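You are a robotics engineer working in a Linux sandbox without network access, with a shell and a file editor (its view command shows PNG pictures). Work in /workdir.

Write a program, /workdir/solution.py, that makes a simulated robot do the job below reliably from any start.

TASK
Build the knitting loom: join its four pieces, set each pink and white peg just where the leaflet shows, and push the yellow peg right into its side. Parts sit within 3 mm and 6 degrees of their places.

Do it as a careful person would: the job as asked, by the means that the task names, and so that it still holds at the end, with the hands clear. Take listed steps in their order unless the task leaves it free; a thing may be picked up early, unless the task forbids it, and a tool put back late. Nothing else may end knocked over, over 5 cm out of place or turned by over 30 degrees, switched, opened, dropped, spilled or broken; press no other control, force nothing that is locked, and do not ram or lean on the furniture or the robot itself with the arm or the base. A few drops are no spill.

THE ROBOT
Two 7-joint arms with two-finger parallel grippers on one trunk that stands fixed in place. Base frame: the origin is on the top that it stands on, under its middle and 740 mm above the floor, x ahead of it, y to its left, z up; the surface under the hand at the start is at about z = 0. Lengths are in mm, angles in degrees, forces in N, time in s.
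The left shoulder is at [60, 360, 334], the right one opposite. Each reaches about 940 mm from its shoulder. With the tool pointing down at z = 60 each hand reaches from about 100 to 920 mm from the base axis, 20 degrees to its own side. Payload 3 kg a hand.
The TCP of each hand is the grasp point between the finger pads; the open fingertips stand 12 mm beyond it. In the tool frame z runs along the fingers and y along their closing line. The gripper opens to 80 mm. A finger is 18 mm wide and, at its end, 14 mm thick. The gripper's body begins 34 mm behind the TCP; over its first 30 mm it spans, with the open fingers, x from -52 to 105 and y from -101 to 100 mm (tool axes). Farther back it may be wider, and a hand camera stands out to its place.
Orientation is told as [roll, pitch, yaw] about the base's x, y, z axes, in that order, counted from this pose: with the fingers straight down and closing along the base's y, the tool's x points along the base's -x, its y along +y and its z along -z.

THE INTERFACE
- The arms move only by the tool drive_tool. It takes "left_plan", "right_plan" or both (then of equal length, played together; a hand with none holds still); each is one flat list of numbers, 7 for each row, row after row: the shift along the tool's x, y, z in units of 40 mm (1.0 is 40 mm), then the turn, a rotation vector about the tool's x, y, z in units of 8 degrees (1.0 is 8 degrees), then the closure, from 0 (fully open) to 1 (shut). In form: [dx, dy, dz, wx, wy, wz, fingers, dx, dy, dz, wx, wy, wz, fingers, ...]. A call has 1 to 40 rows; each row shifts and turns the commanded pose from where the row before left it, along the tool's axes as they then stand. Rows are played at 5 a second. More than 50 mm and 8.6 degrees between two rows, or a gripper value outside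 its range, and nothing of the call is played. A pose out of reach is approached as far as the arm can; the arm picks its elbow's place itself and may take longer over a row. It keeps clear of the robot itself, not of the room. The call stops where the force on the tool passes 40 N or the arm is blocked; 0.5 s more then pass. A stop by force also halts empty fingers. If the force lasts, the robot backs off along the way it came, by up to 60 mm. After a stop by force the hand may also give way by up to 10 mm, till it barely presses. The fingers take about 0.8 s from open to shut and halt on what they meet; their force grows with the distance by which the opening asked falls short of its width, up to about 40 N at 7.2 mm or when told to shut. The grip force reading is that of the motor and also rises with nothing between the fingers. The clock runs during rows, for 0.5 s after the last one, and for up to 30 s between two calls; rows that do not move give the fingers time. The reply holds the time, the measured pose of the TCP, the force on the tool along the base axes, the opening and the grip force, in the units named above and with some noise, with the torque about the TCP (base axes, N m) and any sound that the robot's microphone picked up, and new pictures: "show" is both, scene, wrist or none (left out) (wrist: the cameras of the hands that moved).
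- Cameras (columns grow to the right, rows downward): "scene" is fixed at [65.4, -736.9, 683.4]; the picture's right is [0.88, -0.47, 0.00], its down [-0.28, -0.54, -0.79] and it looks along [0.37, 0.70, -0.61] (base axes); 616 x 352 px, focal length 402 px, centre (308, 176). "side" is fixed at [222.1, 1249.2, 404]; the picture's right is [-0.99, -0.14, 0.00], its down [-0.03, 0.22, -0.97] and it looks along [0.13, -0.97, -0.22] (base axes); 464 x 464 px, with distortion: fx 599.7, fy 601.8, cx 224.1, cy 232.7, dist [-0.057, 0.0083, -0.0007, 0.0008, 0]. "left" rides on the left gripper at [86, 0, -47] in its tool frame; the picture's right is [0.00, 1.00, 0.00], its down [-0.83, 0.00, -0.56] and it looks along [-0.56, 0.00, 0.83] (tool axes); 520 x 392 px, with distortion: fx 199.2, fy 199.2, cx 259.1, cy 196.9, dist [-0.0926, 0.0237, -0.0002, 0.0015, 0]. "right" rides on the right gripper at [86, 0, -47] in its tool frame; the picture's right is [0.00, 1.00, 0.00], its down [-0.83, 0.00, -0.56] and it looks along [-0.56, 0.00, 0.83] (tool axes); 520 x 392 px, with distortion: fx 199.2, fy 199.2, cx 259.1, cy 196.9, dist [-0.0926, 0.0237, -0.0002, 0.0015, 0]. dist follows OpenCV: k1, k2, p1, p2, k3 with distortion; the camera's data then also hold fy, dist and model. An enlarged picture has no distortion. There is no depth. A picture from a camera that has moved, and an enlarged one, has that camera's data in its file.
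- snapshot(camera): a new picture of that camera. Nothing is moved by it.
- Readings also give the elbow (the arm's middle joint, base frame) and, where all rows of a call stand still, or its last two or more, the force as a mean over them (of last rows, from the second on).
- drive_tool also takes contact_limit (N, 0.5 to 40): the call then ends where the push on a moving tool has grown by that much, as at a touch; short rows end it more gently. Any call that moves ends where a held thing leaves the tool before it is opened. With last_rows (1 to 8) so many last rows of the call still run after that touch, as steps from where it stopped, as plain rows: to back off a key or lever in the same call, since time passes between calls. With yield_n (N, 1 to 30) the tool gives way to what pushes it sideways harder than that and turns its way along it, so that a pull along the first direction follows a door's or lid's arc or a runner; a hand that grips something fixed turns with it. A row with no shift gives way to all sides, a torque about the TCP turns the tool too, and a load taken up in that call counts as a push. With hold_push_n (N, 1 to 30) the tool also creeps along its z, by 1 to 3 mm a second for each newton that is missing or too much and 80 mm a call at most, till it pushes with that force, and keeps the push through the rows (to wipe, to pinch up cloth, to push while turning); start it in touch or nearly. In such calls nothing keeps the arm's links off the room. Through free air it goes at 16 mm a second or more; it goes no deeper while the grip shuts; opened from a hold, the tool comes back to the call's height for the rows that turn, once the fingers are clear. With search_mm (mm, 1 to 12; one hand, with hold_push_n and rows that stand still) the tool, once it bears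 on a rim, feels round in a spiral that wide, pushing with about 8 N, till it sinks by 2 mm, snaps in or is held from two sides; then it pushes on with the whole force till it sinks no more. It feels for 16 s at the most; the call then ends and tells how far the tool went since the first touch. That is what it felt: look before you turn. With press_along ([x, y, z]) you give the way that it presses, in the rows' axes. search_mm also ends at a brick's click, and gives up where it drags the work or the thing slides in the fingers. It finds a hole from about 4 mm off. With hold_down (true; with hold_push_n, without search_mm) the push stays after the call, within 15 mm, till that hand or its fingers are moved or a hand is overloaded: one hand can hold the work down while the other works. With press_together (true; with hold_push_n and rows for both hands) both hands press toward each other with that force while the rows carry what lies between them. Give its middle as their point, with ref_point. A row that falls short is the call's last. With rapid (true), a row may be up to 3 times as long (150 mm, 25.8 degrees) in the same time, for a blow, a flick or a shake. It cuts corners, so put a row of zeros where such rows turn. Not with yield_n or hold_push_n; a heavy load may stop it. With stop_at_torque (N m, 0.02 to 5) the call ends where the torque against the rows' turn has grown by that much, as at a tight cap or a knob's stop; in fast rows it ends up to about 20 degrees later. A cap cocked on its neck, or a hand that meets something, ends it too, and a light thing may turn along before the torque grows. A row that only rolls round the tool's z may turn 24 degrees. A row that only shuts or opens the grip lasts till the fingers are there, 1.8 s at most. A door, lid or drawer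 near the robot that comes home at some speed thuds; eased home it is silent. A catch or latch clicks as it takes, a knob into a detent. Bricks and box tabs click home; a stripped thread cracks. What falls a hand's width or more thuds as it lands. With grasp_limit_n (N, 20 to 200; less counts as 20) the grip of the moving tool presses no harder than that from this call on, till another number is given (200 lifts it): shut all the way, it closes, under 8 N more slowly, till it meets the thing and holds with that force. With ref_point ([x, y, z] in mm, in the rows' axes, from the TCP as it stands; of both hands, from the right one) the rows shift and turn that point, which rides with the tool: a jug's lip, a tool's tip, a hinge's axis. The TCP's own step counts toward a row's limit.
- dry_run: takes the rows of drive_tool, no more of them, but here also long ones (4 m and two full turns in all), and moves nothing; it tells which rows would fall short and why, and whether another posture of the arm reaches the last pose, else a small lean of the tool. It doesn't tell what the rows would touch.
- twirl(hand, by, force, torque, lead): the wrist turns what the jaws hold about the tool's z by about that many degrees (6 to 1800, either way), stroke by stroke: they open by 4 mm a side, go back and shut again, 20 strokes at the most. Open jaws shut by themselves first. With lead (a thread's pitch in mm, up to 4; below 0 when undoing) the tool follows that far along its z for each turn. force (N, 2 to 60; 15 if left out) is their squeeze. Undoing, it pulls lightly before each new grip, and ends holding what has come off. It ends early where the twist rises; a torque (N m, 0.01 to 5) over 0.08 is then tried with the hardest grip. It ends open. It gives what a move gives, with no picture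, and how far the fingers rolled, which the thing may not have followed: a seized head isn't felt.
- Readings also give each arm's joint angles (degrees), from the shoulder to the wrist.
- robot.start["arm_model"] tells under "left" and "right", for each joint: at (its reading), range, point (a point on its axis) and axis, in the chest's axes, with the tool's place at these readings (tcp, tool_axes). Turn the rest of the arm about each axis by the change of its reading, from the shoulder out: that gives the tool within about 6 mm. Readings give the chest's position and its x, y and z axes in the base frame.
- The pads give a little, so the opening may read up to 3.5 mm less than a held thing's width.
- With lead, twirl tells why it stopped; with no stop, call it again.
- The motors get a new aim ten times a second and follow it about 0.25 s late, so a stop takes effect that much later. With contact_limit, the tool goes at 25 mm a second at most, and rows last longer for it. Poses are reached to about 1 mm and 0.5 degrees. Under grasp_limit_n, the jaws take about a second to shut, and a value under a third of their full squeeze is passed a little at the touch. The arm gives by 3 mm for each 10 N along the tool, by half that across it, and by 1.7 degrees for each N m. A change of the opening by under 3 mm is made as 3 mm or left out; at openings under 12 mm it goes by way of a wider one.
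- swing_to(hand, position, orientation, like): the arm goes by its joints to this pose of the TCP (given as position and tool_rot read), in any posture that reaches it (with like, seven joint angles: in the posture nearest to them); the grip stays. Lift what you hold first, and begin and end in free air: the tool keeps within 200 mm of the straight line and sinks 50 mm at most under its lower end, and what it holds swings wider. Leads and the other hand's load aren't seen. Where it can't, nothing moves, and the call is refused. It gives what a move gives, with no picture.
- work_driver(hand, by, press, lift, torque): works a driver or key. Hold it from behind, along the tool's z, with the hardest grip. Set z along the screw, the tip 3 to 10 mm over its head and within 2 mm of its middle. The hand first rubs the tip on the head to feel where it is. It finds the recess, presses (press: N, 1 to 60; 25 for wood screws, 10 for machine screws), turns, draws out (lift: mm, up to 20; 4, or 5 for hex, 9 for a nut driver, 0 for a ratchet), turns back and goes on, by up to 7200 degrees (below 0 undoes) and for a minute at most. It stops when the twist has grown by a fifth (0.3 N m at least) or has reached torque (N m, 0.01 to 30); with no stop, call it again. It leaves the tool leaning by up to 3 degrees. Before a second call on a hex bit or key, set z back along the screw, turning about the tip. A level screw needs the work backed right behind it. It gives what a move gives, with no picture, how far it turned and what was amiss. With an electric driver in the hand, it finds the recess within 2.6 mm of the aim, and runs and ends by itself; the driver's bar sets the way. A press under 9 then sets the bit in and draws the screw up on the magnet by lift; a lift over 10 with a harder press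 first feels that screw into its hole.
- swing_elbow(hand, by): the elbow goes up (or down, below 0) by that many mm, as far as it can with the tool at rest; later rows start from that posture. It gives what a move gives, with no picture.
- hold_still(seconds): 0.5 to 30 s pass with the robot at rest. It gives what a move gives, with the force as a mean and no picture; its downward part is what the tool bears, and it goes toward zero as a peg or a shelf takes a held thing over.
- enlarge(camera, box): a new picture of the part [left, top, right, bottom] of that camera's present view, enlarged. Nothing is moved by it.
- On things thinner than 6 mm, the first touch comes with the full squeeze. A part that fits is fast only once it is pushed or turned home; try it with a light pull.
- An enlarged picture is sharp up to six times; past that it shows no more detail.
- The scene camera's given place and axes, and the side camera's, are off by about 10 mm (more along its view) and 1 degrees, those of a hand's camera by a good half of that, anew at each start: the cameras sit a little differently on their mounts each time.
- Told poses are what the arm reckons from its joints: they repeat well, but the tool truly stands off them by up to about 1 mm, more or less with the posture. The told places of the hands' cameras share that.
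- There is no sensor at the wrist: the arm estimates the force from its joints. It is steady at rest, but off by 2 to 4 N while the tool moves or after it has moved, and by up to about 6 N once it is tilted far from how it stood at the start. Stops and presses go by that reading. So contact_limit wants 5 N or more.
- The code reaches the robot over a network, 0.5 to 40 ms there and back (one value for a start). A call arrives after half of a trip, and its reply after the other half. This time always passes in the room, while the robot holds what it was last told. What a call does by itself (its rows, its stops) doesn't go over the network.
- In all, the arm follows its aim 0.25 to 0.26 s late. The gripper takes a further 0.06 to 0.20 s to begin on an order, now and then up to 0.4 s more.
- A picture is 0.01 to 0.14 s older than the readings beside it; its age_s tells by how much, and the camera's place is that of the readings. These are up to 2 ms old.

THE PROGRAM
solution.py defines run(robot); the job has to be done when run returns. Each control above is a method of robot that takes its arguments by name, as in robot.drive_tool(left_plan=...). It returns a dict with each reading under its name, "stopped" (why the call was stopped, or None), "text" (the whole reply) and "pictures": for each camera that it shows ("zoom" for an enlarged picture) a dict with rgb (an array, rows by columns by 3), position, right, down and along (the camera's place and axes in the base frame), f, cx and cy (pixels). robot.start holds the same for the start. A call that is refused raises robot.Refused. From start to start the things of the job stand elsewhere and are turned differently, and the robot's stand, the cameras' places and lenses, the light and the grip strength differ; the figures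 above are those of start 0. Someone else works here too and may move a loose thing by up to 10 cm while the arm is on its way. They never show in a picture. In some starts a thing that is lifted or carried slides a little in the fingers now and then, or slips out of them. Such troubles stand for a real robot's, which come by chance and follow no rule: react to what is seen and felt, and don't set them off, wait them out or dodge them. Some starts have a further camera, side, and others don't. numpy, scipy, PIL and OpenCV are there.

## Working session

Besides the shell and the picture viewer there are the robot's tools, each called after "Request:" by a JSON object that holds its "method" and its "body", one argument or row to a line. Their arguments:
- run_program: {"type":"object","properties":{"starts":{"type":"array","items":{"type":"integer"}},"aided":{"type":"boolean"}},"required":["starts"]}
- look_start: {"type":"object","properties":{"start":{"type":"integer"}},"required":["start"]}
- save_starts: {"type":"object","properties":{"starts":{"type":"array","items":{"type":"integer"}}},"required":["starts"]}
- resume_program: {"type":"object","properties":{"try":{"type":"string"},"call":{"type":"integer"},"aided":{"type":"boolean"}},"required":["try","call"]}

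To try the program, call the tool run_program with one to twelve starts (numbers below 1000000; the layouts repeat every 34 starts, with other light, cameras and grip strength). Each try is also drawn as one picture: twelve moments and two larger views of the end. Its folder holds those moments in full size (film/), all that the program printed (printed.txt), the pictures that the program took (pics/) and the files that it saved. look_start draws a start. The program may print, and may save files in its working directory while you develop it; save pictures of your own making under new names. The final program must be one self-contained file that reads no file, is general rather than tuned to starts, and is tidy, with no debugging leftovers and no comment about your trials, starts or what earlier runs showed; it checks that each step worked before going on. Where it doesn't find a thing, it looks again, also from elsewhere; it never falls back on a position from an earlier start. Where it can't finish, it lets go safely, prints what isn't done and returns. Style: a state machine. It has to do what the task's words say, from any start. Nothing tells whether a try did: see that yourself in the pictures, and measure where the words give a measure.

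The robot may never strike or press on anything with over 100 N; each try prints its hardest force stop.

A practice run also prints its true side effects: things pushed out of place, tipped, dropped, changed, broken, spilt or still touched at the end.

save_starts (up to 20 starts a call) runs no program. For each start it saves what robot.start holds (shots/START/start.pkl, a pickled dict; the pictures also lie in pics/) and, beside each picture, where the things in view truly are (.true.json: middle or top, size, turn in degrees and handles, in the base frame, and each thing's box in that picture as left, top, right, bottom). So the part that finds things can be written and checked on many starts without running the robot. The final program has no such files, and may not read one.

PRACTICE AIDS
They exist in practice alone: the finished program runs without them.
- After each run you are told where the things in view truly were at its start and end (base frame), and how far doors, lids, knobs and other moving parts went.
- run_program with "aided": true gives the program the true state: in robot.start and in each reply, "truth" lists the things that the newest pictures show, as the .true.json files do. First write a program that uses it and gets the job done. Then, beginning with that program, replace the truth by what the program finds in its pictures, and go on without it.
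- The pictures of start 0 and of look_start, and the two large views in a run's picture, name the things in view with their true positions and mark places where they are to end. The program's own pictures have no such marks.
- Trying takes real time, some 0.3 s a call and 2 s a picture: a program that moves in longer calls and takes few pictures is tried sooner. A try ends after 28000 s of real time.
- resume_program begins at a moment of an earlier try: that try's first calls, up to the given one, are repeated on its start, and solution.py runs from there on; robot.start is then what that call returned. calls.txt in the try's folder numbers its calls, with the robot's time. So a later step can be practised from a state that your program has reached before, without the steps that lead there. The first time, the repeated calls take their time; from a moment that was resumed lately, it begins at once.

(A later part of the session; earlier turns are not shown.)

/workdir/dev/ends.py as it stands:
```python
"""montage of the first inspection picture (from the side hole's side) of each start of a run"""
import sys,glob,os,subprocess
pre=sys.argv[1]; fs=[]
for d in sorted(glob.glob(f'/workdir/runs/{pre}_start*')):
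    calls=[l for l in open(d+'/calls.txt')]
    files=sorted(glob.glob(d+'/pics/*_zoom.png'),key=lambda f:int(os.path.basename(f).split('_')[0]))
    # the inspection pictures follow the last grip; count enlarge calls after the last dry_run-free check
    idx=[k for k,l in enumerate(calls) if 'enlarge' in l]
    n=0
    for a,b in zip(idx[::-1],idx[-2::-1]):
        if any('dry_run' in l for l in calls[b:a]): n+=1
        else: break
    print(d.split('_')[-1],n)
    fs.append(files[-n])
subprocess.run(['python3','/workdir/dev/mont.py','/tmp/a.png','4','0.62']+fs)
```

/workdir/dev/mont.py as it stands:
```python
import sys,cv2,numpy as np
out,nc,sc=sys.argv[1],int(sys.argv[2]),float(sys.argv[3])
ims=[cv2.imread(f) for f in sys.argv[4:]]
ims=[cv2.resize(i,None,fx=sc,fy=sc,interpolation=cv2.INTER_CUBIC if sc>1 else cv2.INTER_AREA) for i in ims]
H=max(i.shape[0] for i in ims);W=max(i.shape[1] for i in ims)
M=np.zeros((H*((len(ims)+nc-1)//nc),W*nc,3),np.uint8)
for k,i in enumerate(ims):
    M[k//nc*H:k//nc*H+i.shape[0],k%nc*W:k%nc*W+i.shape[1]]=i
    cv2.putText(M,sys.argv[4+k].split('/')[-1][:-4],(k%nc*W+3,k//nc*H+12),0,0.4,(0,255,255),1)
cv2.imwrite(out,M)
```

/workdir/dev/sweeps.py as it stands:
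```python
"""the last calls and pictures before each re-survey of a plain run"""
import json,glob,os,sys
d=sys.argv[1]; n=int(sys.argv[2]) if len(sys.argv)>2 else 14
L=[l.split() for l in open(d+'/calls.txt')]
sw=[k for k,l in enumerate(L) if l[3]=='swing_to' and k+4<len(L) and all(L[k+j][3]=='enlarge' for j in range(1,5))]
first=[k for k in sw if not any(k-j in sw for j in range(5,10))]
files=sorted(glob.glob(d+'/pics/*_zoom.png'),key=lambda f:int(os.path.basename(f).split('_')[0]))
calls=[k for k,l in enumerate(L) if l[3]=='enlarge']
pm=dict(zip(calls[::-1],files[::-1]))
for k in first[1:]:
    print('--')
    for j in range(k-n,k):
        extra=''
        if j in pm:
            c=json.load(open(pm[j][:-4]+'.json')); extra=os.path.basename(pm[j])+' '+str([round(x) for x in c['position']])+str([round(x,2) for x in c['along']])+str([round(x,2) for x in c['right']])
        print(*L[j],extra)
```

View /tmp/a.png

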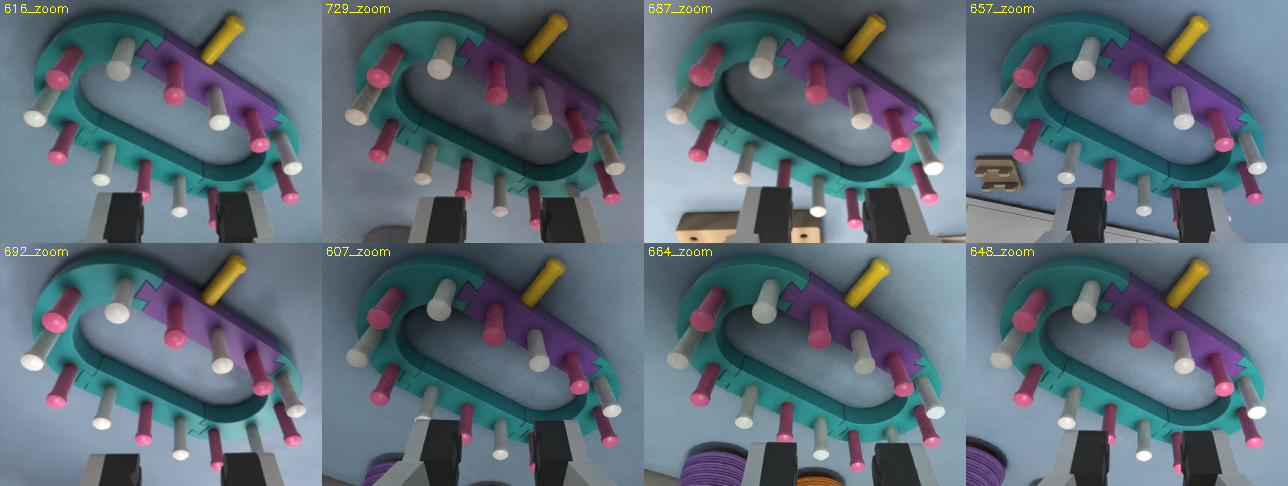

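Request:
{"method": "run_program", "body": {
  "starts": [262,263,264,265,266,267,268,269]
}}

```text
start 262: the program ran to its end; ended at 829 s after 599 calls; force stops 0; side effects: none; picture: runs/082_start262/film.png
truly, at the start (base frame, mm): knitting loom bar middle [409.0, 32.0, 11.0], turned 167.0 degrees; knitting loom bar middle [381.0, 181.0, 11.0], turned -12.0 degrees; knitting loom bend middle [204.0, 127.0, 11.0], turned -78.0 degrees; knitting loom bend middle [181.0, -5.0, 11.0], turned -174.0 degrees; loom peg middle [259.0, 416.0, 26.0], turned -149.0 degrees; loom peg middle [330.0, 328.0, 36.0], turned -94.0 degrees; loom peg middle [377.0, 369.0, 36.0], turned -94.0 degrees; loom peg middle [374.0, 325.0, 36.0], turned -94.0 degrees; loom peg middle [421.0, 366.0, 36.0], turned -94.0 degrees; loom peg middle [418.0, 322.0, 36.0], turned -94.0 degrees; loom peg middle [465.0, 363.0, 36.0], turned -94.0 degrees; loom peg middle [97.0, -161.0, 26.0], turned 172.0 degrees; loom peg middle [187.0, -203.0, 26.0], turned -86.0 degrees; loom peg middle [308.0, -120.0, 36.0], turned -79.0 degrees; loom peg middle [286.0, -260.0, 26.0], turned -77.0 degrees; loom peg middle [351.0, -112.0, 36.0], turned -79.0 degrees
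truly, at the end (base frame, mm): knitting loom bar middle [454.0, -365.0, 11.0], turned -60.0 degrees; knitting loom bar middle [540.0, -315.0, 11.0], turned -59.0 degrees; knitting loom bend middle [451.0, -263.0, 11.0], turned 121.0 degrees; knitting loom bend middle [542.0, -418.0, 11.0], turned -60.0 degrees; loom peg middle [473.0, -398.0, 34.0], turned 143.0 degrees; loom peg middle [575.0, -383.0, 34.0], turned -49.0 degrees; loom peg middle [533.0, -439.0, 34.0], turned -172.0 degrees; loom peg middle [435.0, -333.0, 34.0], turned 90.0 degrees; loom peg middle [540.0, -315.0, 34.0], turned 77.0 degrees; loom peg middle [498.0, -251.0, 34.0], turned -134.0 degrees; loom peg middle [428.0, -261.0, 34.0], turned -149.0 degrees; loom peg middle [521.0, -283.0, 34.0], turned -55.0 degrees; loom peg middle [461.0, -241.0, 34.0], turned -122.0 degrees; loom peg middle [559.0, -348.0, 34.0], turned -83.0 degrees; loom peg middle [419.0, -298.0, 34.0], turned -48.0 degrees; loom peg middle [454.0, -365.0, 34.0], turned -148.0 degrees
The loom is built.

start 263: the program ran to its end; ended at 802 s after 588 calls; force stops 0; side effects: none; picture: runs/082_start263/film.png
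truly, at the start (base frame, mm): knitting loom bar middle [304.0, -353.0, 11.0], turned -127.0 degrees; knitting loom bar middle [415.0, -310.0, 11.0], turned -65.0 degrees; knitting loom bend middle [334.0, -120.0, 11.0], turned -106.0 degrees; knitting loom bend middle [426.0, -745.0, 11.0], turned -72.0 degrees; loom peg middle [241.0, 89.0, 26.0], turned 153.0 degrees; loom peg middle [114.0, -82.0, 26.0], turned -151.0 degrees; loom peg middle [313.0, 12.0, 36.0], turned -90.0 degrees; loom peg middle [313.0, -32.0, 36.0], turned -90.0 degrees; loom peg middle [357.0, 12.0, 36.0], turned -90.0 degrees; loom peg middle [357.0, -32.0, 36.0], turned -90.0 degrees; loom peg middle [401.0, 12.0, 36.0], turned -90.0 degrees; loom peg middle [152.0, -593.0, 6.0], turned -76.0 degrees; loom peg middle [152.0, -719.0, 26.0], turned -125.0 degrees; loom peg middle [246.0, -586.0, 36.0], turned -79.0 degrees; loom peg middle [243.0, -682.0, 6.0], turned 5.0 degrees; loom peg middle [289.0, -578.0, 36.0], turned -79.0 degrees
truly, at the end (base frame, mm): knitting loom bar middle [388.0, 177.0, 11.0], turned -45.0 degrees; knitting loom bar middle [460.0, 247.0, 11.0], turned -45.0 degrees; knitting loom bend middle [361.0, 276.0, 11.0], turned 135.0 degrees; knitting loom bend middle [487.0, 148.0, 11.0], turned -46.0 degrees; loom peg middle [483.0, 125.0, 34.0], turned -175.0 degrees; loom peg middle [338.0, 272.0, 34.0], turned 171.0 degrees; loom peg middle [403.0, 299.0, 34.0], turned -49.0 degrees; loom peg middle [362.0, 204.0, 34.0], turned -84.0 degrees; loom peg middle [511.0, 190.0, 34.0], turned -88.0 degrees; loom peg middle [460.0, 247.0, 34.0], turned -87.0 degrees; loom peg middle [415.0, 151.0, 34.0], turned -106.0 degrees; loom peg middle [365.0, 299.0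, 34.0], turned 124.0 degrees; loom peg middle [388.0, 178.0, 34.0], turned 12.0 degrees; loom peg middle [444.0, 126.0, 34.0], turned 78.0 degrees; loom peg middle [337.0, 234.0, 34.0], turned 168.0 degrees; loom peg middle [433.0, 274.0, 34.0], turned 45.0 degrees
The loom is built.

start 264: the program ran to its end; ended at 1019 s after 819 calls; force stops 0; side effects: none; picture: runs/082_start264/film.png
truly, at the start (base frame, mm): knitting loom bar middle [271.0, -750.0, 11.0], turned 56.0 degrees; knitting loom bar middle [315.0, -383.0, 11.0], turned 47.0 degrees; knitting loom bend middle [531.0, -156.0, 11.0], turned -75.0 degrees; knitting loom bend middle [177.0, -550.0, 11.0], turned 57.0 degrees; loom peg middle [225.0, -275.0, 36.0], turned -77.0 degrees; loom peg middle [258.0, -222.0, 36.0], turned -77.0 degrees; loom peg middle [267.0, -265.0, 36.0], turned -77.0 degrees; loom peg middle [300.0, -212.0, 36.0], turned -77.0 degrees; loom peg middle [310.0, -255.0, 36.0], turned -77.0 degrees; loom peg middle [343.0, -202.0, 36.0], turned -77.0 degrees; loom peg middle [326.0, -824.0, 6.0], turned -91.0 degrees; loom peg middle [190.0, -850.0, 26.0], turned -101.0 degrees; loom peg middle [416.0, -808.0, 36.0], turned -78.0 degrees; loom peg middle [425.0, -851.0, 36.0], turned -78.0 degrees; loom peg middle [459.0, -799.0, 36.0], turned -78.0 degrees; loom peg middle [468.0, -842.0, 36.0], turned -78.0 degrees
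truly, at the end (base frame, mm): knitting loom bar middle [363.0, -2.0, 11.0], turned -14.0 degrees; knitting loom bar middle [388.0, 95.0, 11.0], turned 166.0 degrees; knitting loom bend middle [462.0, 25.0, 11.0], turned -14.0 degrees; knitting loom bend middle [288.0, 68.0, 11.0], turned 166.0 degrees; loom peg middle [326.0, 8.0, 34.0], turned 94.0 degrees; loom peg middle [461.0, 73.0, 34.0], turned -130.0 degrees; loom peg middle [313.0, 110.0, 34.0], turned -27.0 degrees; loom peg middle [400.0, -11.0, 34.0], turned -27.0 degrees; loom peg middle [388.0, 95.0, 34.0], turned -51.0 degrees; loom peg middle [471.0, 3.0, 34.0], turned -64.0 degrees; loom peg middle [271.0, 53.0, 34.0], turned -44.0 degrees; loom peg middle [280.0, 90.0, 34.0], turned 75.0 degrees; loom peg middle [290.0, 20.0, 34.0], turned 63.0 degrees; loom peg middle [425.0, 86.0, 34.0], turned 65.0 degrees; loom peg middle [481.0, 40.0, 34.0], turned 65.0 degrees; loom peg middle [438.0, -16.0, 34.0], turned -14.0 degrees
CARRY: the right hand did not arrive: stopped in row 4 (right hand): the held thing left the tool; the commanded pose is now the measured one
CHOOSE: found no way to set the white peg 6
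CHOOSE: found no way to set the white peg 6
CARRY: the right hand did not arrive: stopped in row 11 (right hand): the held thing left the tool; the commanded pose is now the measured one
The loom is built.

start 265: the program ran to its end; ended at 700 s after 542 calls; force stops 0; side effects: none; picture: runs/082_start265/film.png
truly, at the start (base frame, mm): knitting loom bar middle [267.0, -272.0, 11.0], turned 149.0 degrees; knitting loom bar middle [421.0, -222.0, 11.0], turned -2.0 degrees; knitting loom bend middle [208.0, -164.0, 11.0], turned 95.0 degrees; knitting loom bend middle [315.0, -430.0, 11.0], turned 103.0 degrees; loom peg middle [209.0, 124.0, 26.0], turned 174.0 degrees; loom peg middle [211.0, -38.0, 36.0], turned -89.0 degrees; loom peg middle [254.0, 7.0, 36.0], turned -89.0 degrees; loom peg middle [255.0, -37.0, 36.0], turned -89.0 degrees; loom peg middle [298.0, 8.0, 36.0], turned -89.0 degrees; loom peg middle [299.0, -36.0, 36.0], turned -89.0 degrees; loom peg middle [342.0, 9.0, 36.0], turned -89.0 degrees; loom peg middle [269.0, -588.0, 26.0], turned -155.0 degrees; loom peg middle [153.0, -633.0, 26.0], turned -112.0 degrees; loom peg middle [420.0, -567.0, 36.0], turned -101.0 degrees; loom peg middle [412.0, -610.0, 36.0], turned -101.0 degrees; loom peg middle [463.0, -575.0, 36.0], turned -101.0 degrees
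truly, at the end (base frame, mm): knitting loom bar middle [392.0, 168.0, 11.0], turned -75.0 degrees; knitting loom bar middle [489.0, 193.0, 11.0], turned 105.0 degrees; knitting loom bend middle [418.0, 268.0, 11.0], turned 105.0 degrees; knitting loom bend middle [463.0, 94.0, 11.0], turned -76.0 degrees; loom peg middle [489.0, 193.0, 34.0], turned 160.0 degrees; loom peg middle [383.0, 205.0, 34.0], turned -129.0 degrees; loom peg middle [402.0, 132.0, 34.0], turned -132.0 degrees; loom peg middle [505.0, 118.0, 34.0], turned -146.0 degrees; loom peg middle [448.0, 76.0, 34.0], turned -107.0 degrees; loom peg middle [395.0, 276.0, 34.0], turned -85.0 degrees; loom peg middle [465.0, 267.0, 34.0], turned -45.0 degrees; loom peg middle [432.0, 286.0, 34.0], turned 41.0 degrees; loom peg middle [415.0, 96.0, 34.0], turned 35.0 degrees; loom peg middle [392.0, 168.0, 34.0], turned -29.0 degrees; loom peg middle [479.0, 230.0, 34.0], turned -61.0 degrees; loom peg middle [485.0, 85.0, 34.0], turned -78.0 degrees
The loom is built.

start 266: the program ran to its end; ended at 756 s after 577 calls; force stops 0; side effects: none; picture: runs/082_start266/film.png
truly, at the start (base frame, mm): knitting loom bar middle [200.0, -104.0, 11.0], turned -38.0 degrees; knitting loom bar middle [409.0, 114.0, 11.0], turned -166.0 degrees; knitting loom bend middle [240.0, 85.0, 11.0], turned -69.0 degrees; knitting loom bend middle [391.0, -22.0, 11.0], turned 168.0 degrees; loom peg middle [249.0, 331.0, 26.0], turned -86.0 degrees; loom peg middle [226.0, 225.0, 36.0], turned -101.0 degrees; loom peg middle [278.0, 259.0, 36.0], turned -101.0 degrees; loom peg middle [269.0, 216.0, 36.0], turned -101.0 degrees; loom peg middle [321.0, 250.0, 36.0], turned -101.0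 degrees; loom peg middle [312.0, 207.0, 36.0], turned -101.0 degrees; loom peg middle [364.0, 242.0, 36.0], turned -101.0 degrees; loom peg middle [302.0, -335.0, 36.0], turned -105.0 degrees; loom peg middle [148.0, -254.0, 26.0], turned -144.0 degrees; loom peg middle [212.0, -305.0, 26.0], turned -39.0 degrees; loom peg middle [333.0, -389.0, 36.0], turned -105.0 degrees; loom peg middle [354.0, -259.0, 26.0], turned -118.0 degrees
truly, at the end (base frame, mm): knitting loom bar middle [376.0, 558.0, 11.0], turned -91.0 degrees; knitting loom bar middle [476.0, 554.0, 11.0], turned 89.0 degrees; knitting loom bend middle [428.0, 646.0, 11.0], turned 88.0 degrees; knitting loom bend middle [424.0, 467.0, 11.0], turned -92.0 degrees; loom peg middle [376.0, 520.0, 34.0], turned -117.0 degrees; loom peg middle [474.0, 631.0, 34.0], turned -33.0 degrees; loom peg middle [409.0, 660.0, 34.0], turned -141.0 degrees; loom peg middle [377.0, 596.0, 34.0], turned -42.0 degrees; loom peg middle [470.0, 478.0, 34.0], turned -51.0 degrees; loom peg middle [476.0, 555.0, 34.0], turned -43.0 degrees; loom peg middle [404.0, 454.0, 34.0], turned -75.0 degrees; loom peg middle [448.0, 659.0, 34.0], turned -33.0 degrees; loom peg middle [475.0, 516.0, 34.0], turned 41.0 degrees; loom peg middle [477.0, 592.0, 34.0], turned 147.0 degrees; loom peg middle [442.0, 452.0, 34.0], turned 147.0 degrees; loom peg middle [382.0, 634.0, 34.0], turned 15.0 degrees
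The loom is built.

start 267: the program ran to its end; ended at 930 s after 708 calls; force stops 0; side effects: none; picture: runs/082_start267/film.png
truly, at the start (base frame, mm): knitting loom bar middle [307.0, -403.0, 11.0], turned 4.0 degrees; knitting loom bar middle [219.0, -300.0, 11.0], turned 68.0 degrees; knitting loom bend middle [233.0, -142.0, 11.0], turned -137.0 degrees; knitting loom bend middle [379.0, -242.0, 11.0], turned -23.0 degrees; loom peg middle [203.0, -42.0, 26.0], turned -146.0 degrees; loom peg middle [280.0, -25.0, 36.0], turned -84.0 degrees; loom peg middle [319.0, 23.0, 36.0], turned -84.0 degrees; loom peg middle [324.0, -21.0, 36.0], turned -84.0 degrees; loom peg middle [363.0, 27.0, 36.0], turned -84.0 degrees; loom peg middle [367.0, -16.0, 36.0], turned -84.0 degrees; loom peg middle [407.0, 32.0, 36.0], turned -84.0 degrees; loom peg middle [162.0, -455.0, 26.0], turned 49.0 degrees; loom peg middle [211.0, -723.0, 6.0], turned -12.0 degrees; loom peg middle [446.0, -416.0, 26.0], turned -67.0 degrees; loom peg middle [266.0, -683.0, 36.0], turned -98.0 degrees; loom peg middle [379.0, -480.0, 26.0], turned -118.0 degrees
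truly, at the end (base frame, mm): knitting loom bar middle [455.0, 239.0, 11.0], turned 135.0 degrees; knitting loom bar middle [384.0, 169.0, 11.0], turned 135.0 degrees; knitting loom bend middle [357.0, 267.0, 11.0], turned 134.0 degrees; knitting loom bend middle [484.0, 140.0, 11.0], turned -45.0 degrees; loom peg middle [384.0, 169.0, 34.0], turned -89.0 degrees; loom peg middle [429.0, 266.0, 34.0], turned -5.0 degrees; loom peg middle [482.0, 212.0, 34.0], turned -86.0 degrees; loom peg middle [333.0, 226.0, 34.0], turned -45.0 degrees; loom peg middle [507.0, 144.0, 34.0], turned -66.0 degrees; loom peg middle [361.0, 291.0, 34.0], turned -76.0 degrees; loom peg middle [442.0, 117.0, 34.0], turned -101.0 degrees; loom peg middle [334.0, 264.0, 34.0], turned -162.0 degrees; loom peg middle [399.0, 290.0, 34.0], turned -124.0 degrees; loom peg middle [411.0, 142.0, 34.0], turned 12.0 degrees; loom peg middle [480.0, 117.0, 34.0], turned -32.0 degrees; loom peg middle [455.0, 239.0, 34.0], turned -39.0 degrees
CHECK: the white peg is not where it was
The loom is built.

start 268: the program ran to its end; ended at 922 s after 702 calls; force stops 0; side effects: none; picture: runs/082_start268/film.png
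truly, at the start (base frame, mm): knitting loom bar middle [340.0, -221.0, 11.0], turned -66.0 degrees; knitting loom bar middle [403.0, -69.0, 11.0], turned -52.0 degrees; knitting loom bend middle [221.0, -146.0, 11.0], turned -149.0 degrees; knitting loom bend middle [283.0, -412.0, 11.0], turned 2.0 degrees; loom peg middle [143.0, 133.0, 26.0], turned 112.0 degrees; loom peg middle [191.0, 67.0, 36.0], turned -101.0 degrees; loom peg middle [242.0, 102.0, 36.0], turned -101.0 degrees; loom peg middle [234.0, 59.0, 36.0], turned -101.0 degrees; loom peg middle [285.0, 94.0, 36.0], turned -101.0 degrees; loom peg middle [420.0, 65.0, 26.0], turned -150.0 degrees; loom peg middle [329.0, 86.0, 36.0], turned -101.0 degrees; loom peg middle [356.0, -441.0, 6.0], turned -172.0 degrees; loom peg middle [192.0, -632.0, 26.0], turned -35.0 degrees; loom peg middle [422.0, -493.0, 36.0], turned -94.0 degrees; loom peg middle [419.0, -537.0, 36.0], turned -94.0 degrees; loom peg middle [466.0, -496.0, 36.0], turned -94.0 degrees
truly, at the end (base frame, mm): knitting loom bar middle [335.0, -113.0, 11.0], turned 135.0 degrees; knitting loom bar middle [264.0, -182.0, 11.0], turned -45.0 degrees; knitting loom bend middle [236.0, -84.0, 11.0], turned 134.0 degrees; knitting loom bend middle [363.0, -211.0, 11.0], turned -45.0 degrees; loom peg middle [320.0, -234.0, 34.0], turned 68.0 degrees; loom peg middle [263.0, -182.0, 34.0], turned -104.0 degrees; loom peg middle [240.0, -61.0, 34.0], turned -108.0 degrees; loom peg middle [213.0, -125.0, 34.0], turned -148.0 degrees; loom peg middle [361.0, -140.0, 34.0], turned -136.0 degrees; loom peg middle [386.0, -207.0, 34.0], turned 176.0 degrees; loom peg middle [308.0, -86.0, 34.0], turned -136.0 degrees; loom peg middle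 [237.0, -155.0, 34.0], turned 162.0 degrees; loom peg middle [213.0, -87.0, 34.0], turned 68.0 degrees; loom peg middle [386.0, -169.0, 34.0], turned -12.0 degrees; loom peg middle [279.0, -61.0, 34.0], turned 70.0 degrees; loom peg middle [359.0, -234.0, 34.0], turned -91.0 degrees
CARRY: the left hand did not arrive: stopped in row 5 (left hand): the held thing left the tool; the commanded pose is now the measured one
The loom is built.

start 269: the program ran to its end; ended at 764 s after 604 calls; force stops 0; side effects: none; picture: runs/082_start269/film.png
truly, at the start (base frame, mm): knitting loom bar middle [199.0, -35.0, 11.0], turned 126.0 degrees; knitting loom bar middle [309.0, -220.0, 11.0], turned -146.0 degrees; knitting loom bend middle [322.0, 127.0, 11.0], turned 91.0 degrees; knitting loom bend middle [401.0, -18.0, 11.0], turned -3.0 degrees; loom peg middle [200.0, 222.0, 26.0], turned -141.0 degrees; loom peg middle [269.0, 218.0, 36.0], turned -90.0 degrees; loom peg middle [313.0, 262.0, 36.0], turned -90.0 degrees; loom peg middle [313.0, 218.0, 36.0], turned -90.0 degrees; loom peg middle [357.0, 262.0, 36.0], turned -90.0 degrees; loom peg middle [357.0, 218.0, 36.0], turned -90.0 degrees; loom peg middle [401.0, 262.0, 36.0], turned -90.0 degrees; loom peg middle [172.0, -164.0, 26.0], turned 56.0 degrees; loom peg middle [234.0, -435.0, 26.0], turned -115.0 degrees; loom peg middle [208.0, -285.0, 26.0], turned 12.0 degrees; loom peg middle [168.0, -237.0, 26.0], turned -21.0 degrees; loom peg middle [413.0, -217.0, 26.0], turned -66.0 degrees
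truly, at the end (base frame, mm): knitting loom bar middle [300.0, 2.0, 11.0], turned 76.0 degrees; knitting loom bar middle [204.0, 27.0, 11.0], turned -104.0 degrees; knitting loom bend middle [273.0, 102.0, 11.0], turned 76.0 degrees; knitting loom bend middle [231.0, -73.0, 11.0], turned -104.0 degrees; loom peg middle [295.0, 110.0, 34.0], turned -172.0 degrees; loom peg middle [246.0, -90.0, 34.0], turned -104.0 degrees; loom peg middle [204.0, 27.0, 34.0], turned -45.0 degrees; loom peg middle [309.0, 39.0, 34.0], turned -136.0 degrees; loom peg middle [225.0, 100.0, 34.0], turned -32.0 degrees; loom peg middle [189.0, -49.0, 34.0], turned -152.0 degrees; loom peg middle [291.0, -34.0, 34.0], turned -135.0 degrees; loom peg middle [300.0, 2.0, 34.0], turned 84.0 degrees; loom peg middle [213.0, 64.0, 34.0], turned -32.0 degrees; loom peg middle [209.0, -82.0, 34.0], turned 101.0 degrees; loom peg middle [195.0, -10.0, 34.0], turned 19.0 degrees; loom peg middle [279.0, -71.0, 34.0], turned -46.0 degrees
The loom is built.
```

```bash
cd /workdir && cmp solution.py /tmp/solution_081.py && echo same && python3 dev/ends.py 082 && wc -l solution.py
```

```text
same
start262 2
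start263 2
start264 2
start265 2
start266 2
start267 2
start268 2
start269 2
2643 solution.py
```

View /tmp/a.png

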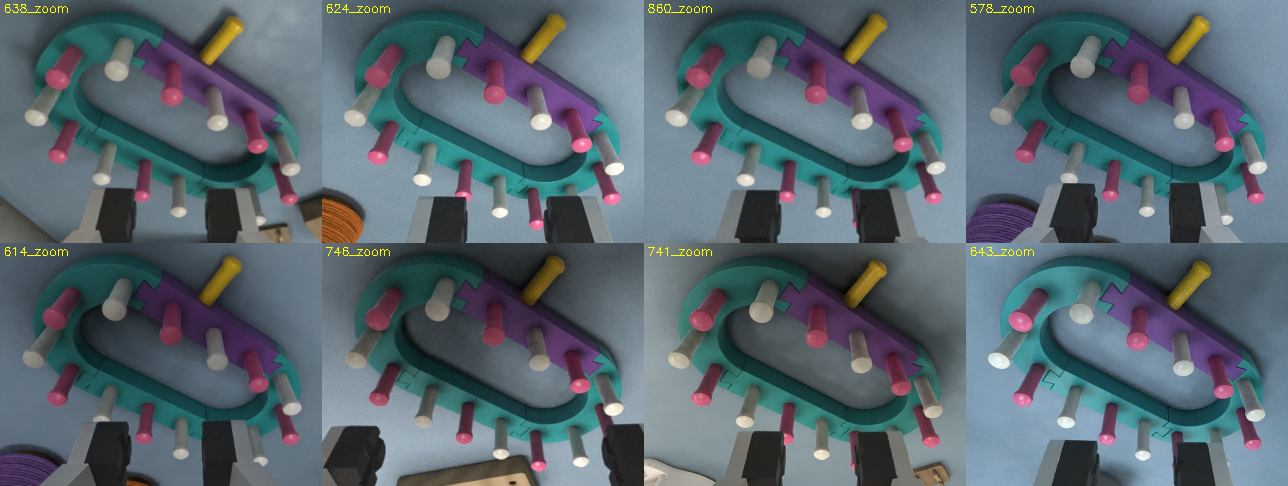

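View /workdir/runs/082_start264/film.png

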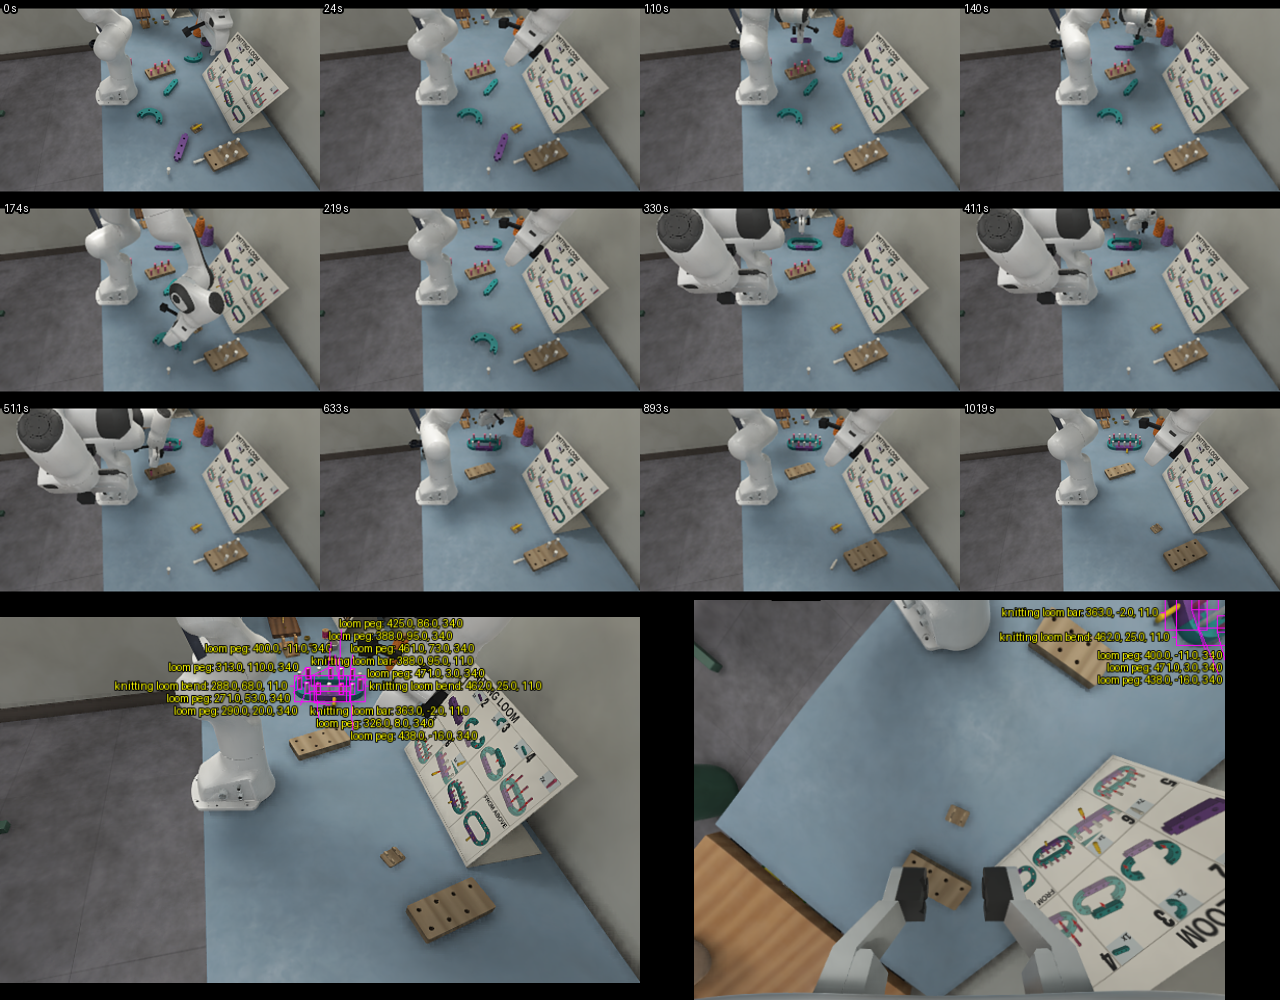

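```bash
cd /workdir && for d in runs/081_start* runs/082_start*; do echo "== $d"; cat $d/printed.txt; done; python3 dev/sweeps.py runs/082_start264 2>&1 | tail -60
```

```text
== runs/081_start254
The loom is built.
== runs/081_start255
CARRY: the right hand did not arrive: stopped in row 4 (right hand): the held thing left the tool; the commanded pose is now the measured one
The loom is built.
== runs/081_start256
The loom is built.
== runs/081_start257
FETCH: the teal bar is not where it was
The loom is built.
== runs/081_start258
CARRY: the right hand did not arrive: stopped in row 9 (right hand): the held thing left the tool; the commanded pose is now the measured one
The loom is built.
== runs/081_start259
The loom is built.
== runs/081_start260
The loom is built.
== runs/081_start261
The loom is built.
== runs/082_start262
The loom is built.
== runs/082_start263
The loom is built.
== runs/082_start264
CARRY: the right hand did not arrive: stopped in row 4 (right hand): the held thing left the tool; the commanded pose is now the measured one
CHOOSE: found no way to set the white peg 6
CHOOSE: found no way to set the white peg 6
CARRY: the right hand did not arrive: stopped in row 11 (right hand): the held thing left the tool; the commanded pose is now the measured one
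The loom is built.
== runs/082_start265
The loom is built.
== runs/082_start266
The loom is built.
== runs/082_start267
CHECK: the white peg is not where it was
The loom is built.
== runs/082_start268
CARRY: the left hand did not arrive: stopped in row 5 (left hand): the held thing left the tool; the commanded pose is now the measured one
The loom is built.
== runs/082_start269
The loom is built.
--
128 174.2 s drive_tool 
129 176.7 s drive_tool 
130 176.8 s enlarge 148_zoom.png [138, -664, 134][0.54, -0.14, -0.83][0.26, 0.97, 0.0]
131 177.6 s drive_tool 
132 179.9 s drive_tool 
133 179.9 s enlarge 151_zoom.png [138, -664, 61][0.55, -0.14, -0.82][0.26, 0.97, 0.0]
134 181.4 s drive_tool 
135 182.8 s drive_tool 
136 183.9 s drive_tool 
137 185.2 s drive_tool 
138 186.8 s drive_tool 
139 189.4 s drive_tool 
140 191.2 s swing_to 
141 192.6 s drive_tool 
--
563 719.0 s drive_tool 
564 719.0 s enlarge 606_zoom.png [412, 41, 109][-0.41, 0.4, -0.82][-0.7, -0.71, -0.0]
565 721.2 s drive_tool 
566 721.2 s enlarge 608_zoom.png [412, 41, 98][-0.41, 0.4, -0.82][-0.7, -0.71, -0.0]
567 721.3 s enlarge 609_zoom.png [412, 41, 98][-0.41, 0.4, -0.82][-0.7, -0.71, -0.0]
568 722.9 s drive_tool 
569 723.0 s enlarge 611_zoom.png [412, 41, 92][-0.41, 0.4, -0.82][-0.7, -0.71, -0.0]
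570 724.0 s drive_tool 
571 724.0 s enlarge 613_zoom.png [411, 41, 91][-0.41, 0.4, -0.82][-0.7, -0.71, -0.0]
572 725.4 s drive_tool 
573 725.5 s enlarge 615_zoom.png [412, 41, 164][-0.41, 0.4, -0.82][-0.7, -0.71, -0.0]
574 741.4 s drive_tool 
575 744.7 s swing_to 
576 746.0 s drive_tool 
--
676 851.9 s drive_tool 
677 851.9 s enlarge 722_zoom.png [243, -840, 133][0.56, 0.1, -0.82][-0.17, 0.98, 0.0]
678 852.9 s drive_tool 
679 855.2 s drive_tool 
680 855.2 s enlarge 725_zoom.png [241, -839, 60][0.56, 0.1, -0.82][-0.18, 0.98, 0.0]
681 856.0 s drive_tool 
682 856.9 s drive_tool 
683 859.5 s drive_tool 
684 860.4 s drive_tool 
685 861.7 s drive_tool 
686 862.6 s drive_tool 
687 865.6 s drive_tool 
688 869.1 s swing_to 
689 870.7 s drive_tool 
```

```bash
cd /workdir && grep -n "found no way" -B45 -A25 src/70_job.py | head -220
```

```text
139-                bar.pose = bar.pose @ turn
140-                if turn[0, 0] < 0:
141-                    self.loom = Loom()
142-                break
143-        self.side_hole_sought = True
144-        return State.CHOOSE
145-
146-    # -------- deciding
147-
148-    @property
149-    def planner(self):
150-        return Planner(self.rig.arms, self.clutter, self.things)
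151-
152-    @staticmethod
153-    def some(things, shape, colour):
154-        found = of_kind(things, shape, colour)
155-        if not found:
156-            raise Trouble(f"no {Thing(shape, colour, frame()).name} is to be seen")
157-        return found
158-
159-    def plan_site(self):
160-        self.loom.site = self.planner.choose_site()
161-        if self.loom.site is None:
162-            raise Trouble("there is no room for the loom")
163-        return State.CHOOSE
164-
165-    def choose(self):
166-        """Picks the next task in the leaflet's order; a bend that sits askew is seated once more."""
167-        self.task = None
168-        askew = self.loom.askew_bend()
169-        if askew and askew not in self.reopened:
170-            self.reopened.add(askew)
171-            del self.loom.parts[askew]
172-        open_seats = [[seat for seat in step if seat not in self.loom.parts] for step in STEPS]
173-        seats = next((seats for seats in open_seats if seats), None)
174-        if seats is None:
175-            return State.INSPECT
176-        if len(self.history) >= MOST_TASKS:
177-            return State.PARK
178-        if not self.side_hole_sought and not self.some(self.things, BAR, "purple")[0].tumbled:
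179-            return State.FIND_SIDE_HOLE
180-        if self.loom.site is None:
181-            return State.PLAN_SITE
182-        self.task = next(filter(self.can_do, self.options(seats)), None)
183-        if self.task is None:
184:            raise Trouble(f"found no way to set the {seats[0]}")
185-        self.history.append(self.task)
186-        return State.FETCH
187-
188-    def options(self, seats):
189-        """Tasks, the best first, that clear the site, or else bring a thing to one of these seats or nearer to it."""
190-        planner, model = self.planner, Loom.finished(self.loom.site)
191-        loose = [thing for thing in self.things
192-                 if thing.shape in (BAR, BEND, PEG) and thing not in self.loom.parts.values()]
193-        due = self.some(loose, *KINDS[seats[0]])
194-        berths = [self.loom.berth(seat) for seat in seats]
195-        for thing, berth in itertools.product(due, berths):
196-            if self.loom.engaged(berth, thing):
197-                yield from self.best(planner.tasks([thing], [berth]))
198-        for thing in loose:
199-            amiss = seats[0] in PIECES and (thing.tumbled or in_the_way(thing, model))
200-            if due != [thing] and (amiss or planner.hemmed_in(thing, model)):
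201-                own = [model.berth(seat) for seat in self.loom.open_seats(thing)]
202-                yield from self.best(planner.detours(thing, own, model))
203-        direct = self.best(planner.tasks(due, berths))
204-        easy = [task for task in direct if self.reluctance(task) < EASY]
205-        yield from easy
206-        detours = [task for thing in due for task in planner.detours(thing, berths, model)]
207-        yield from self.best(direct[len(easy):] + detours)
208-        if due[0].shape is BAR:
209-            yield from self.best(planner.shoves(due[0]))
```

```bash
cd /workdir && sed -n '574,680p' runs/082_start264/calls.txt | cut -c1-150; grep -n "def recover" -A75 src/70_job.py
```

```text
574 741.4 s drive_tool
575 744.7 s swing_to
576 746.0 s drive_tool
577 748.0 s swing_to
578 748.0 s enlarge
579 748.1 s enlarge
580 748.1 s enlarge
581 748.2 s enlarge
582 749.8 s swing_to
583 749.8 s enlarge
584 749.8 s enlarge
585 749.9 s enlarge
586 749.9 s enlarge
587 751.7 s swing_to
588 751.7 s enlarge
589 751.8 s enlarge
590 751.8 s enlarge
591 751.9 s enlarge
592 753.6 s swing_to
593 753.6 s enlarge
594 753.6 s enlarge
595 753.7 s enlarge
596 753.7 s enlarge
597 755.5 s swing_to
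598 755.5 s enlarge
599 755.5 s enlarge
600 755.6 s enlarge
601 755.6 s enlarge
602 759.0 s swing_to
603 760.6 s drive_tool
604 761.7 s swing_to
605 761.8 s enlarge
606 761.8 s enlarge
607 761.9 s enlarge
608 761.9 s enlarge
609 763.8 s swing_to
610 763.9 s enlarge
611 763.9 s enlarge
612 763.9 s enlarge
613 764.0 s enlarge
614 765.7 s swing_to
615 765.7 s enlarge
616 765.7 s enlarge
617 765.8 s enlarge
618 765.8 s enlarge
619 767.7 s swing_to
620 767.7 s enlarge
621 767.8 s enlarge
622 767.8 s enlarge
623 767.8 s enlarge
624 771.1 s swing_to
625 801.9 s drive_tool
626 803.7 s swing_to
627 803.8 s enlarge
628 803.8 s enlarge
629 803.9 s enlarge
630 803.9 s enlarge
631 805.8 s swing_to
632 805.8 s enlarge
633 805.8 s enlarge
634 805.9 s enlarge
635 805.9 s enlarge
636 807.8 s swing_to
637 807.8 s enlarge
638 807.8 s enlarge
639 807.9 s enlarge
640 807.9 s enlarge
641 809.6 s swing_to
642 809.6 s enlarge
643 809.7 s enlarge
644 809.7 s enlarge
645 809.8 s enlarge
646 811.4 s swing_to
647 811.5 s enlarge
648 811.5 s enlarge
649 811.5 s enlarge
650 811.6 s enlarge
651 815.2 s swing_to
652 815.9 s drive_tool
653 816.6 s swing_to
654 816.7 s enlarge
655 816.7 s enlarge
656 816.8 s enlarge
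657 816.8 s enlarge
658 818.6 s swing_to
659 818.7 s enlarge
660 818.7 s enlarge
661 818.8 s enlarge
662 818.8 s enlarge
663 820.5 s swing_to
664 820.5 s enlarge
665 820.6 s enlarge
666 820.6 s enlarge
667 820.6 s enlarge
668 822.5 s swing_to
669 822.5 s enlarge
670 822.5 s enlarge
671 822.6 s enlarge
672 822.6 s enlarge
673 826.2 s swing_to
674 847.4 s dry_run
675 848.7 s drive_tool
676 851.9 s drive_tool
677 851.9 s enlarge
678 852.9 s drive_tool
679 855.2 s drive_tool
680 855.2 s enlarge
429:    def recover(self):
430-        """Puts down what a hand still holds, or what has stuck to a pad, and starts afresh from new pictures."""
431-        task = self.task
432-        if task:
433-            self.failures[task.arm, task.grasp, task.berth.seat] += 1
434-            for _ in range(3):
435-                if self.held is not None and task.arm.width > 5:
436-                    self.put_back()
437-                self.let_go()
438-                task.arm.grip(0)
439-                if task.arm.width < 5:
440-                    break
441-                self.held = inv(task.grasp.pose)
442-        self.task = None
443-        return State.SURVEY if self.setbacks < MOST_SETBACKS else State.PARK
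444-
445-    def put_back(self):
446-        """Takes the held thing to a place of rest, unless it is in its berth by now; a piece may be hanging down."""
447-        arm, thing, berth = self.task.arm, self.task.thing, self.task.berth
448-        thing.pose = inv(arm.drift) @ arm.pose @ self.held
449-        if self.loom.engaged(berth, thing):
450-            return
451-        if berth.hosts and apart(thing.pose, berth.pose) < 30:
452-            arm.try_move(shifted(arm.pose, 20 * berth.pose[:3, 2]), step=5)
453-        goal = self.planner.resting_place(self.task) @ inv(self.held)
454-        way = self.planner.room([thing]).route(arm, arm.pose, goal, arm.width, (thing.shape, self.held),
455-                                               high=thing.shape is not PEG)
456-        if not way or arm.try_move(*way[:-1]):
457-            goal = raised(arm.pose, -carry(arm.pose @ self.held, thing.shape.bounds)[:, 2].min())
458-        arm.try_move(goal, step=4, contact_limit=TOUCH)
459-
460-    def park(self):
461-        self.clear_away(*self.rig.arms)
462-        return State.END
463-
464-    # -------- what the states share: moving
465-
466-    def way_to(self, arm, goal, load=None):
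467-        self.make_room(arm, goal)
468-        way = self.planner.room([load] if load else []).route(arm, arm.pose, goal, arm.width,
469-                                                              load and (load.shape, self.held))
470-        if not way:
471-            raise Trouble(f"the {arm.name} hand has no clear way")
472-        return way
473-
474-    def can_travel(self, arm, goal):
475-        self.make_room(arm, goal)
476-        way = self.planner.room().route(arm, arm.pose, goal, arm.width)
477-        return bool(way) and arm.can_follow(way)
478-
479-    def make_room(self, arm, *goals):
480-        """Parks the other arm, farther round if this one has to work near its shoulder."""
481-        other = arm.other
482-        self.clear_away(other)
483-        if other.parked == other.PARKING and any(apart(goal, frame(*other.base)) < 280 for goal in goals):
484-            other.perch(other.FAR_PARKING)
485-
486-    def clear_away(self, *arms):
487-        """Takes arms up, in from the wall and out to their own sides."""
488-        arms = [arm for arm in arms if not arm.parked]
489-        for arm in arms:
490-            bearing, _, z, *turns = arm.stance(arm.pose)
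491-            high = arm.pose_at([bearing, 400, 380, *turns])
492-            way = self.clutter and self.planner.room().route(arm, arm.pose, high, arm.width)
493-            arm.try_move(*(way or [raised(arm.pose, max(0, 380 - z)), high]))
494-        for arm in arms[::-1]:
495-            arm.perch(arm.PARKING)
496-
497-    def tool_for(self, pose):
498-        """The tool's pose that brings the held thing to this pose."""
499-        return self.task.arm.drift @ pose @ inv(self.held)
500-
501-    def nudge(self, pose):
502-        """Moves the held thing toward a pose; a small step is cut short, as sticking joints tend to overshoot it."""
503-        arm = self.task.arm
504-        step = untwist(inv(arm.pose) @ self.tool_for(pose))
```

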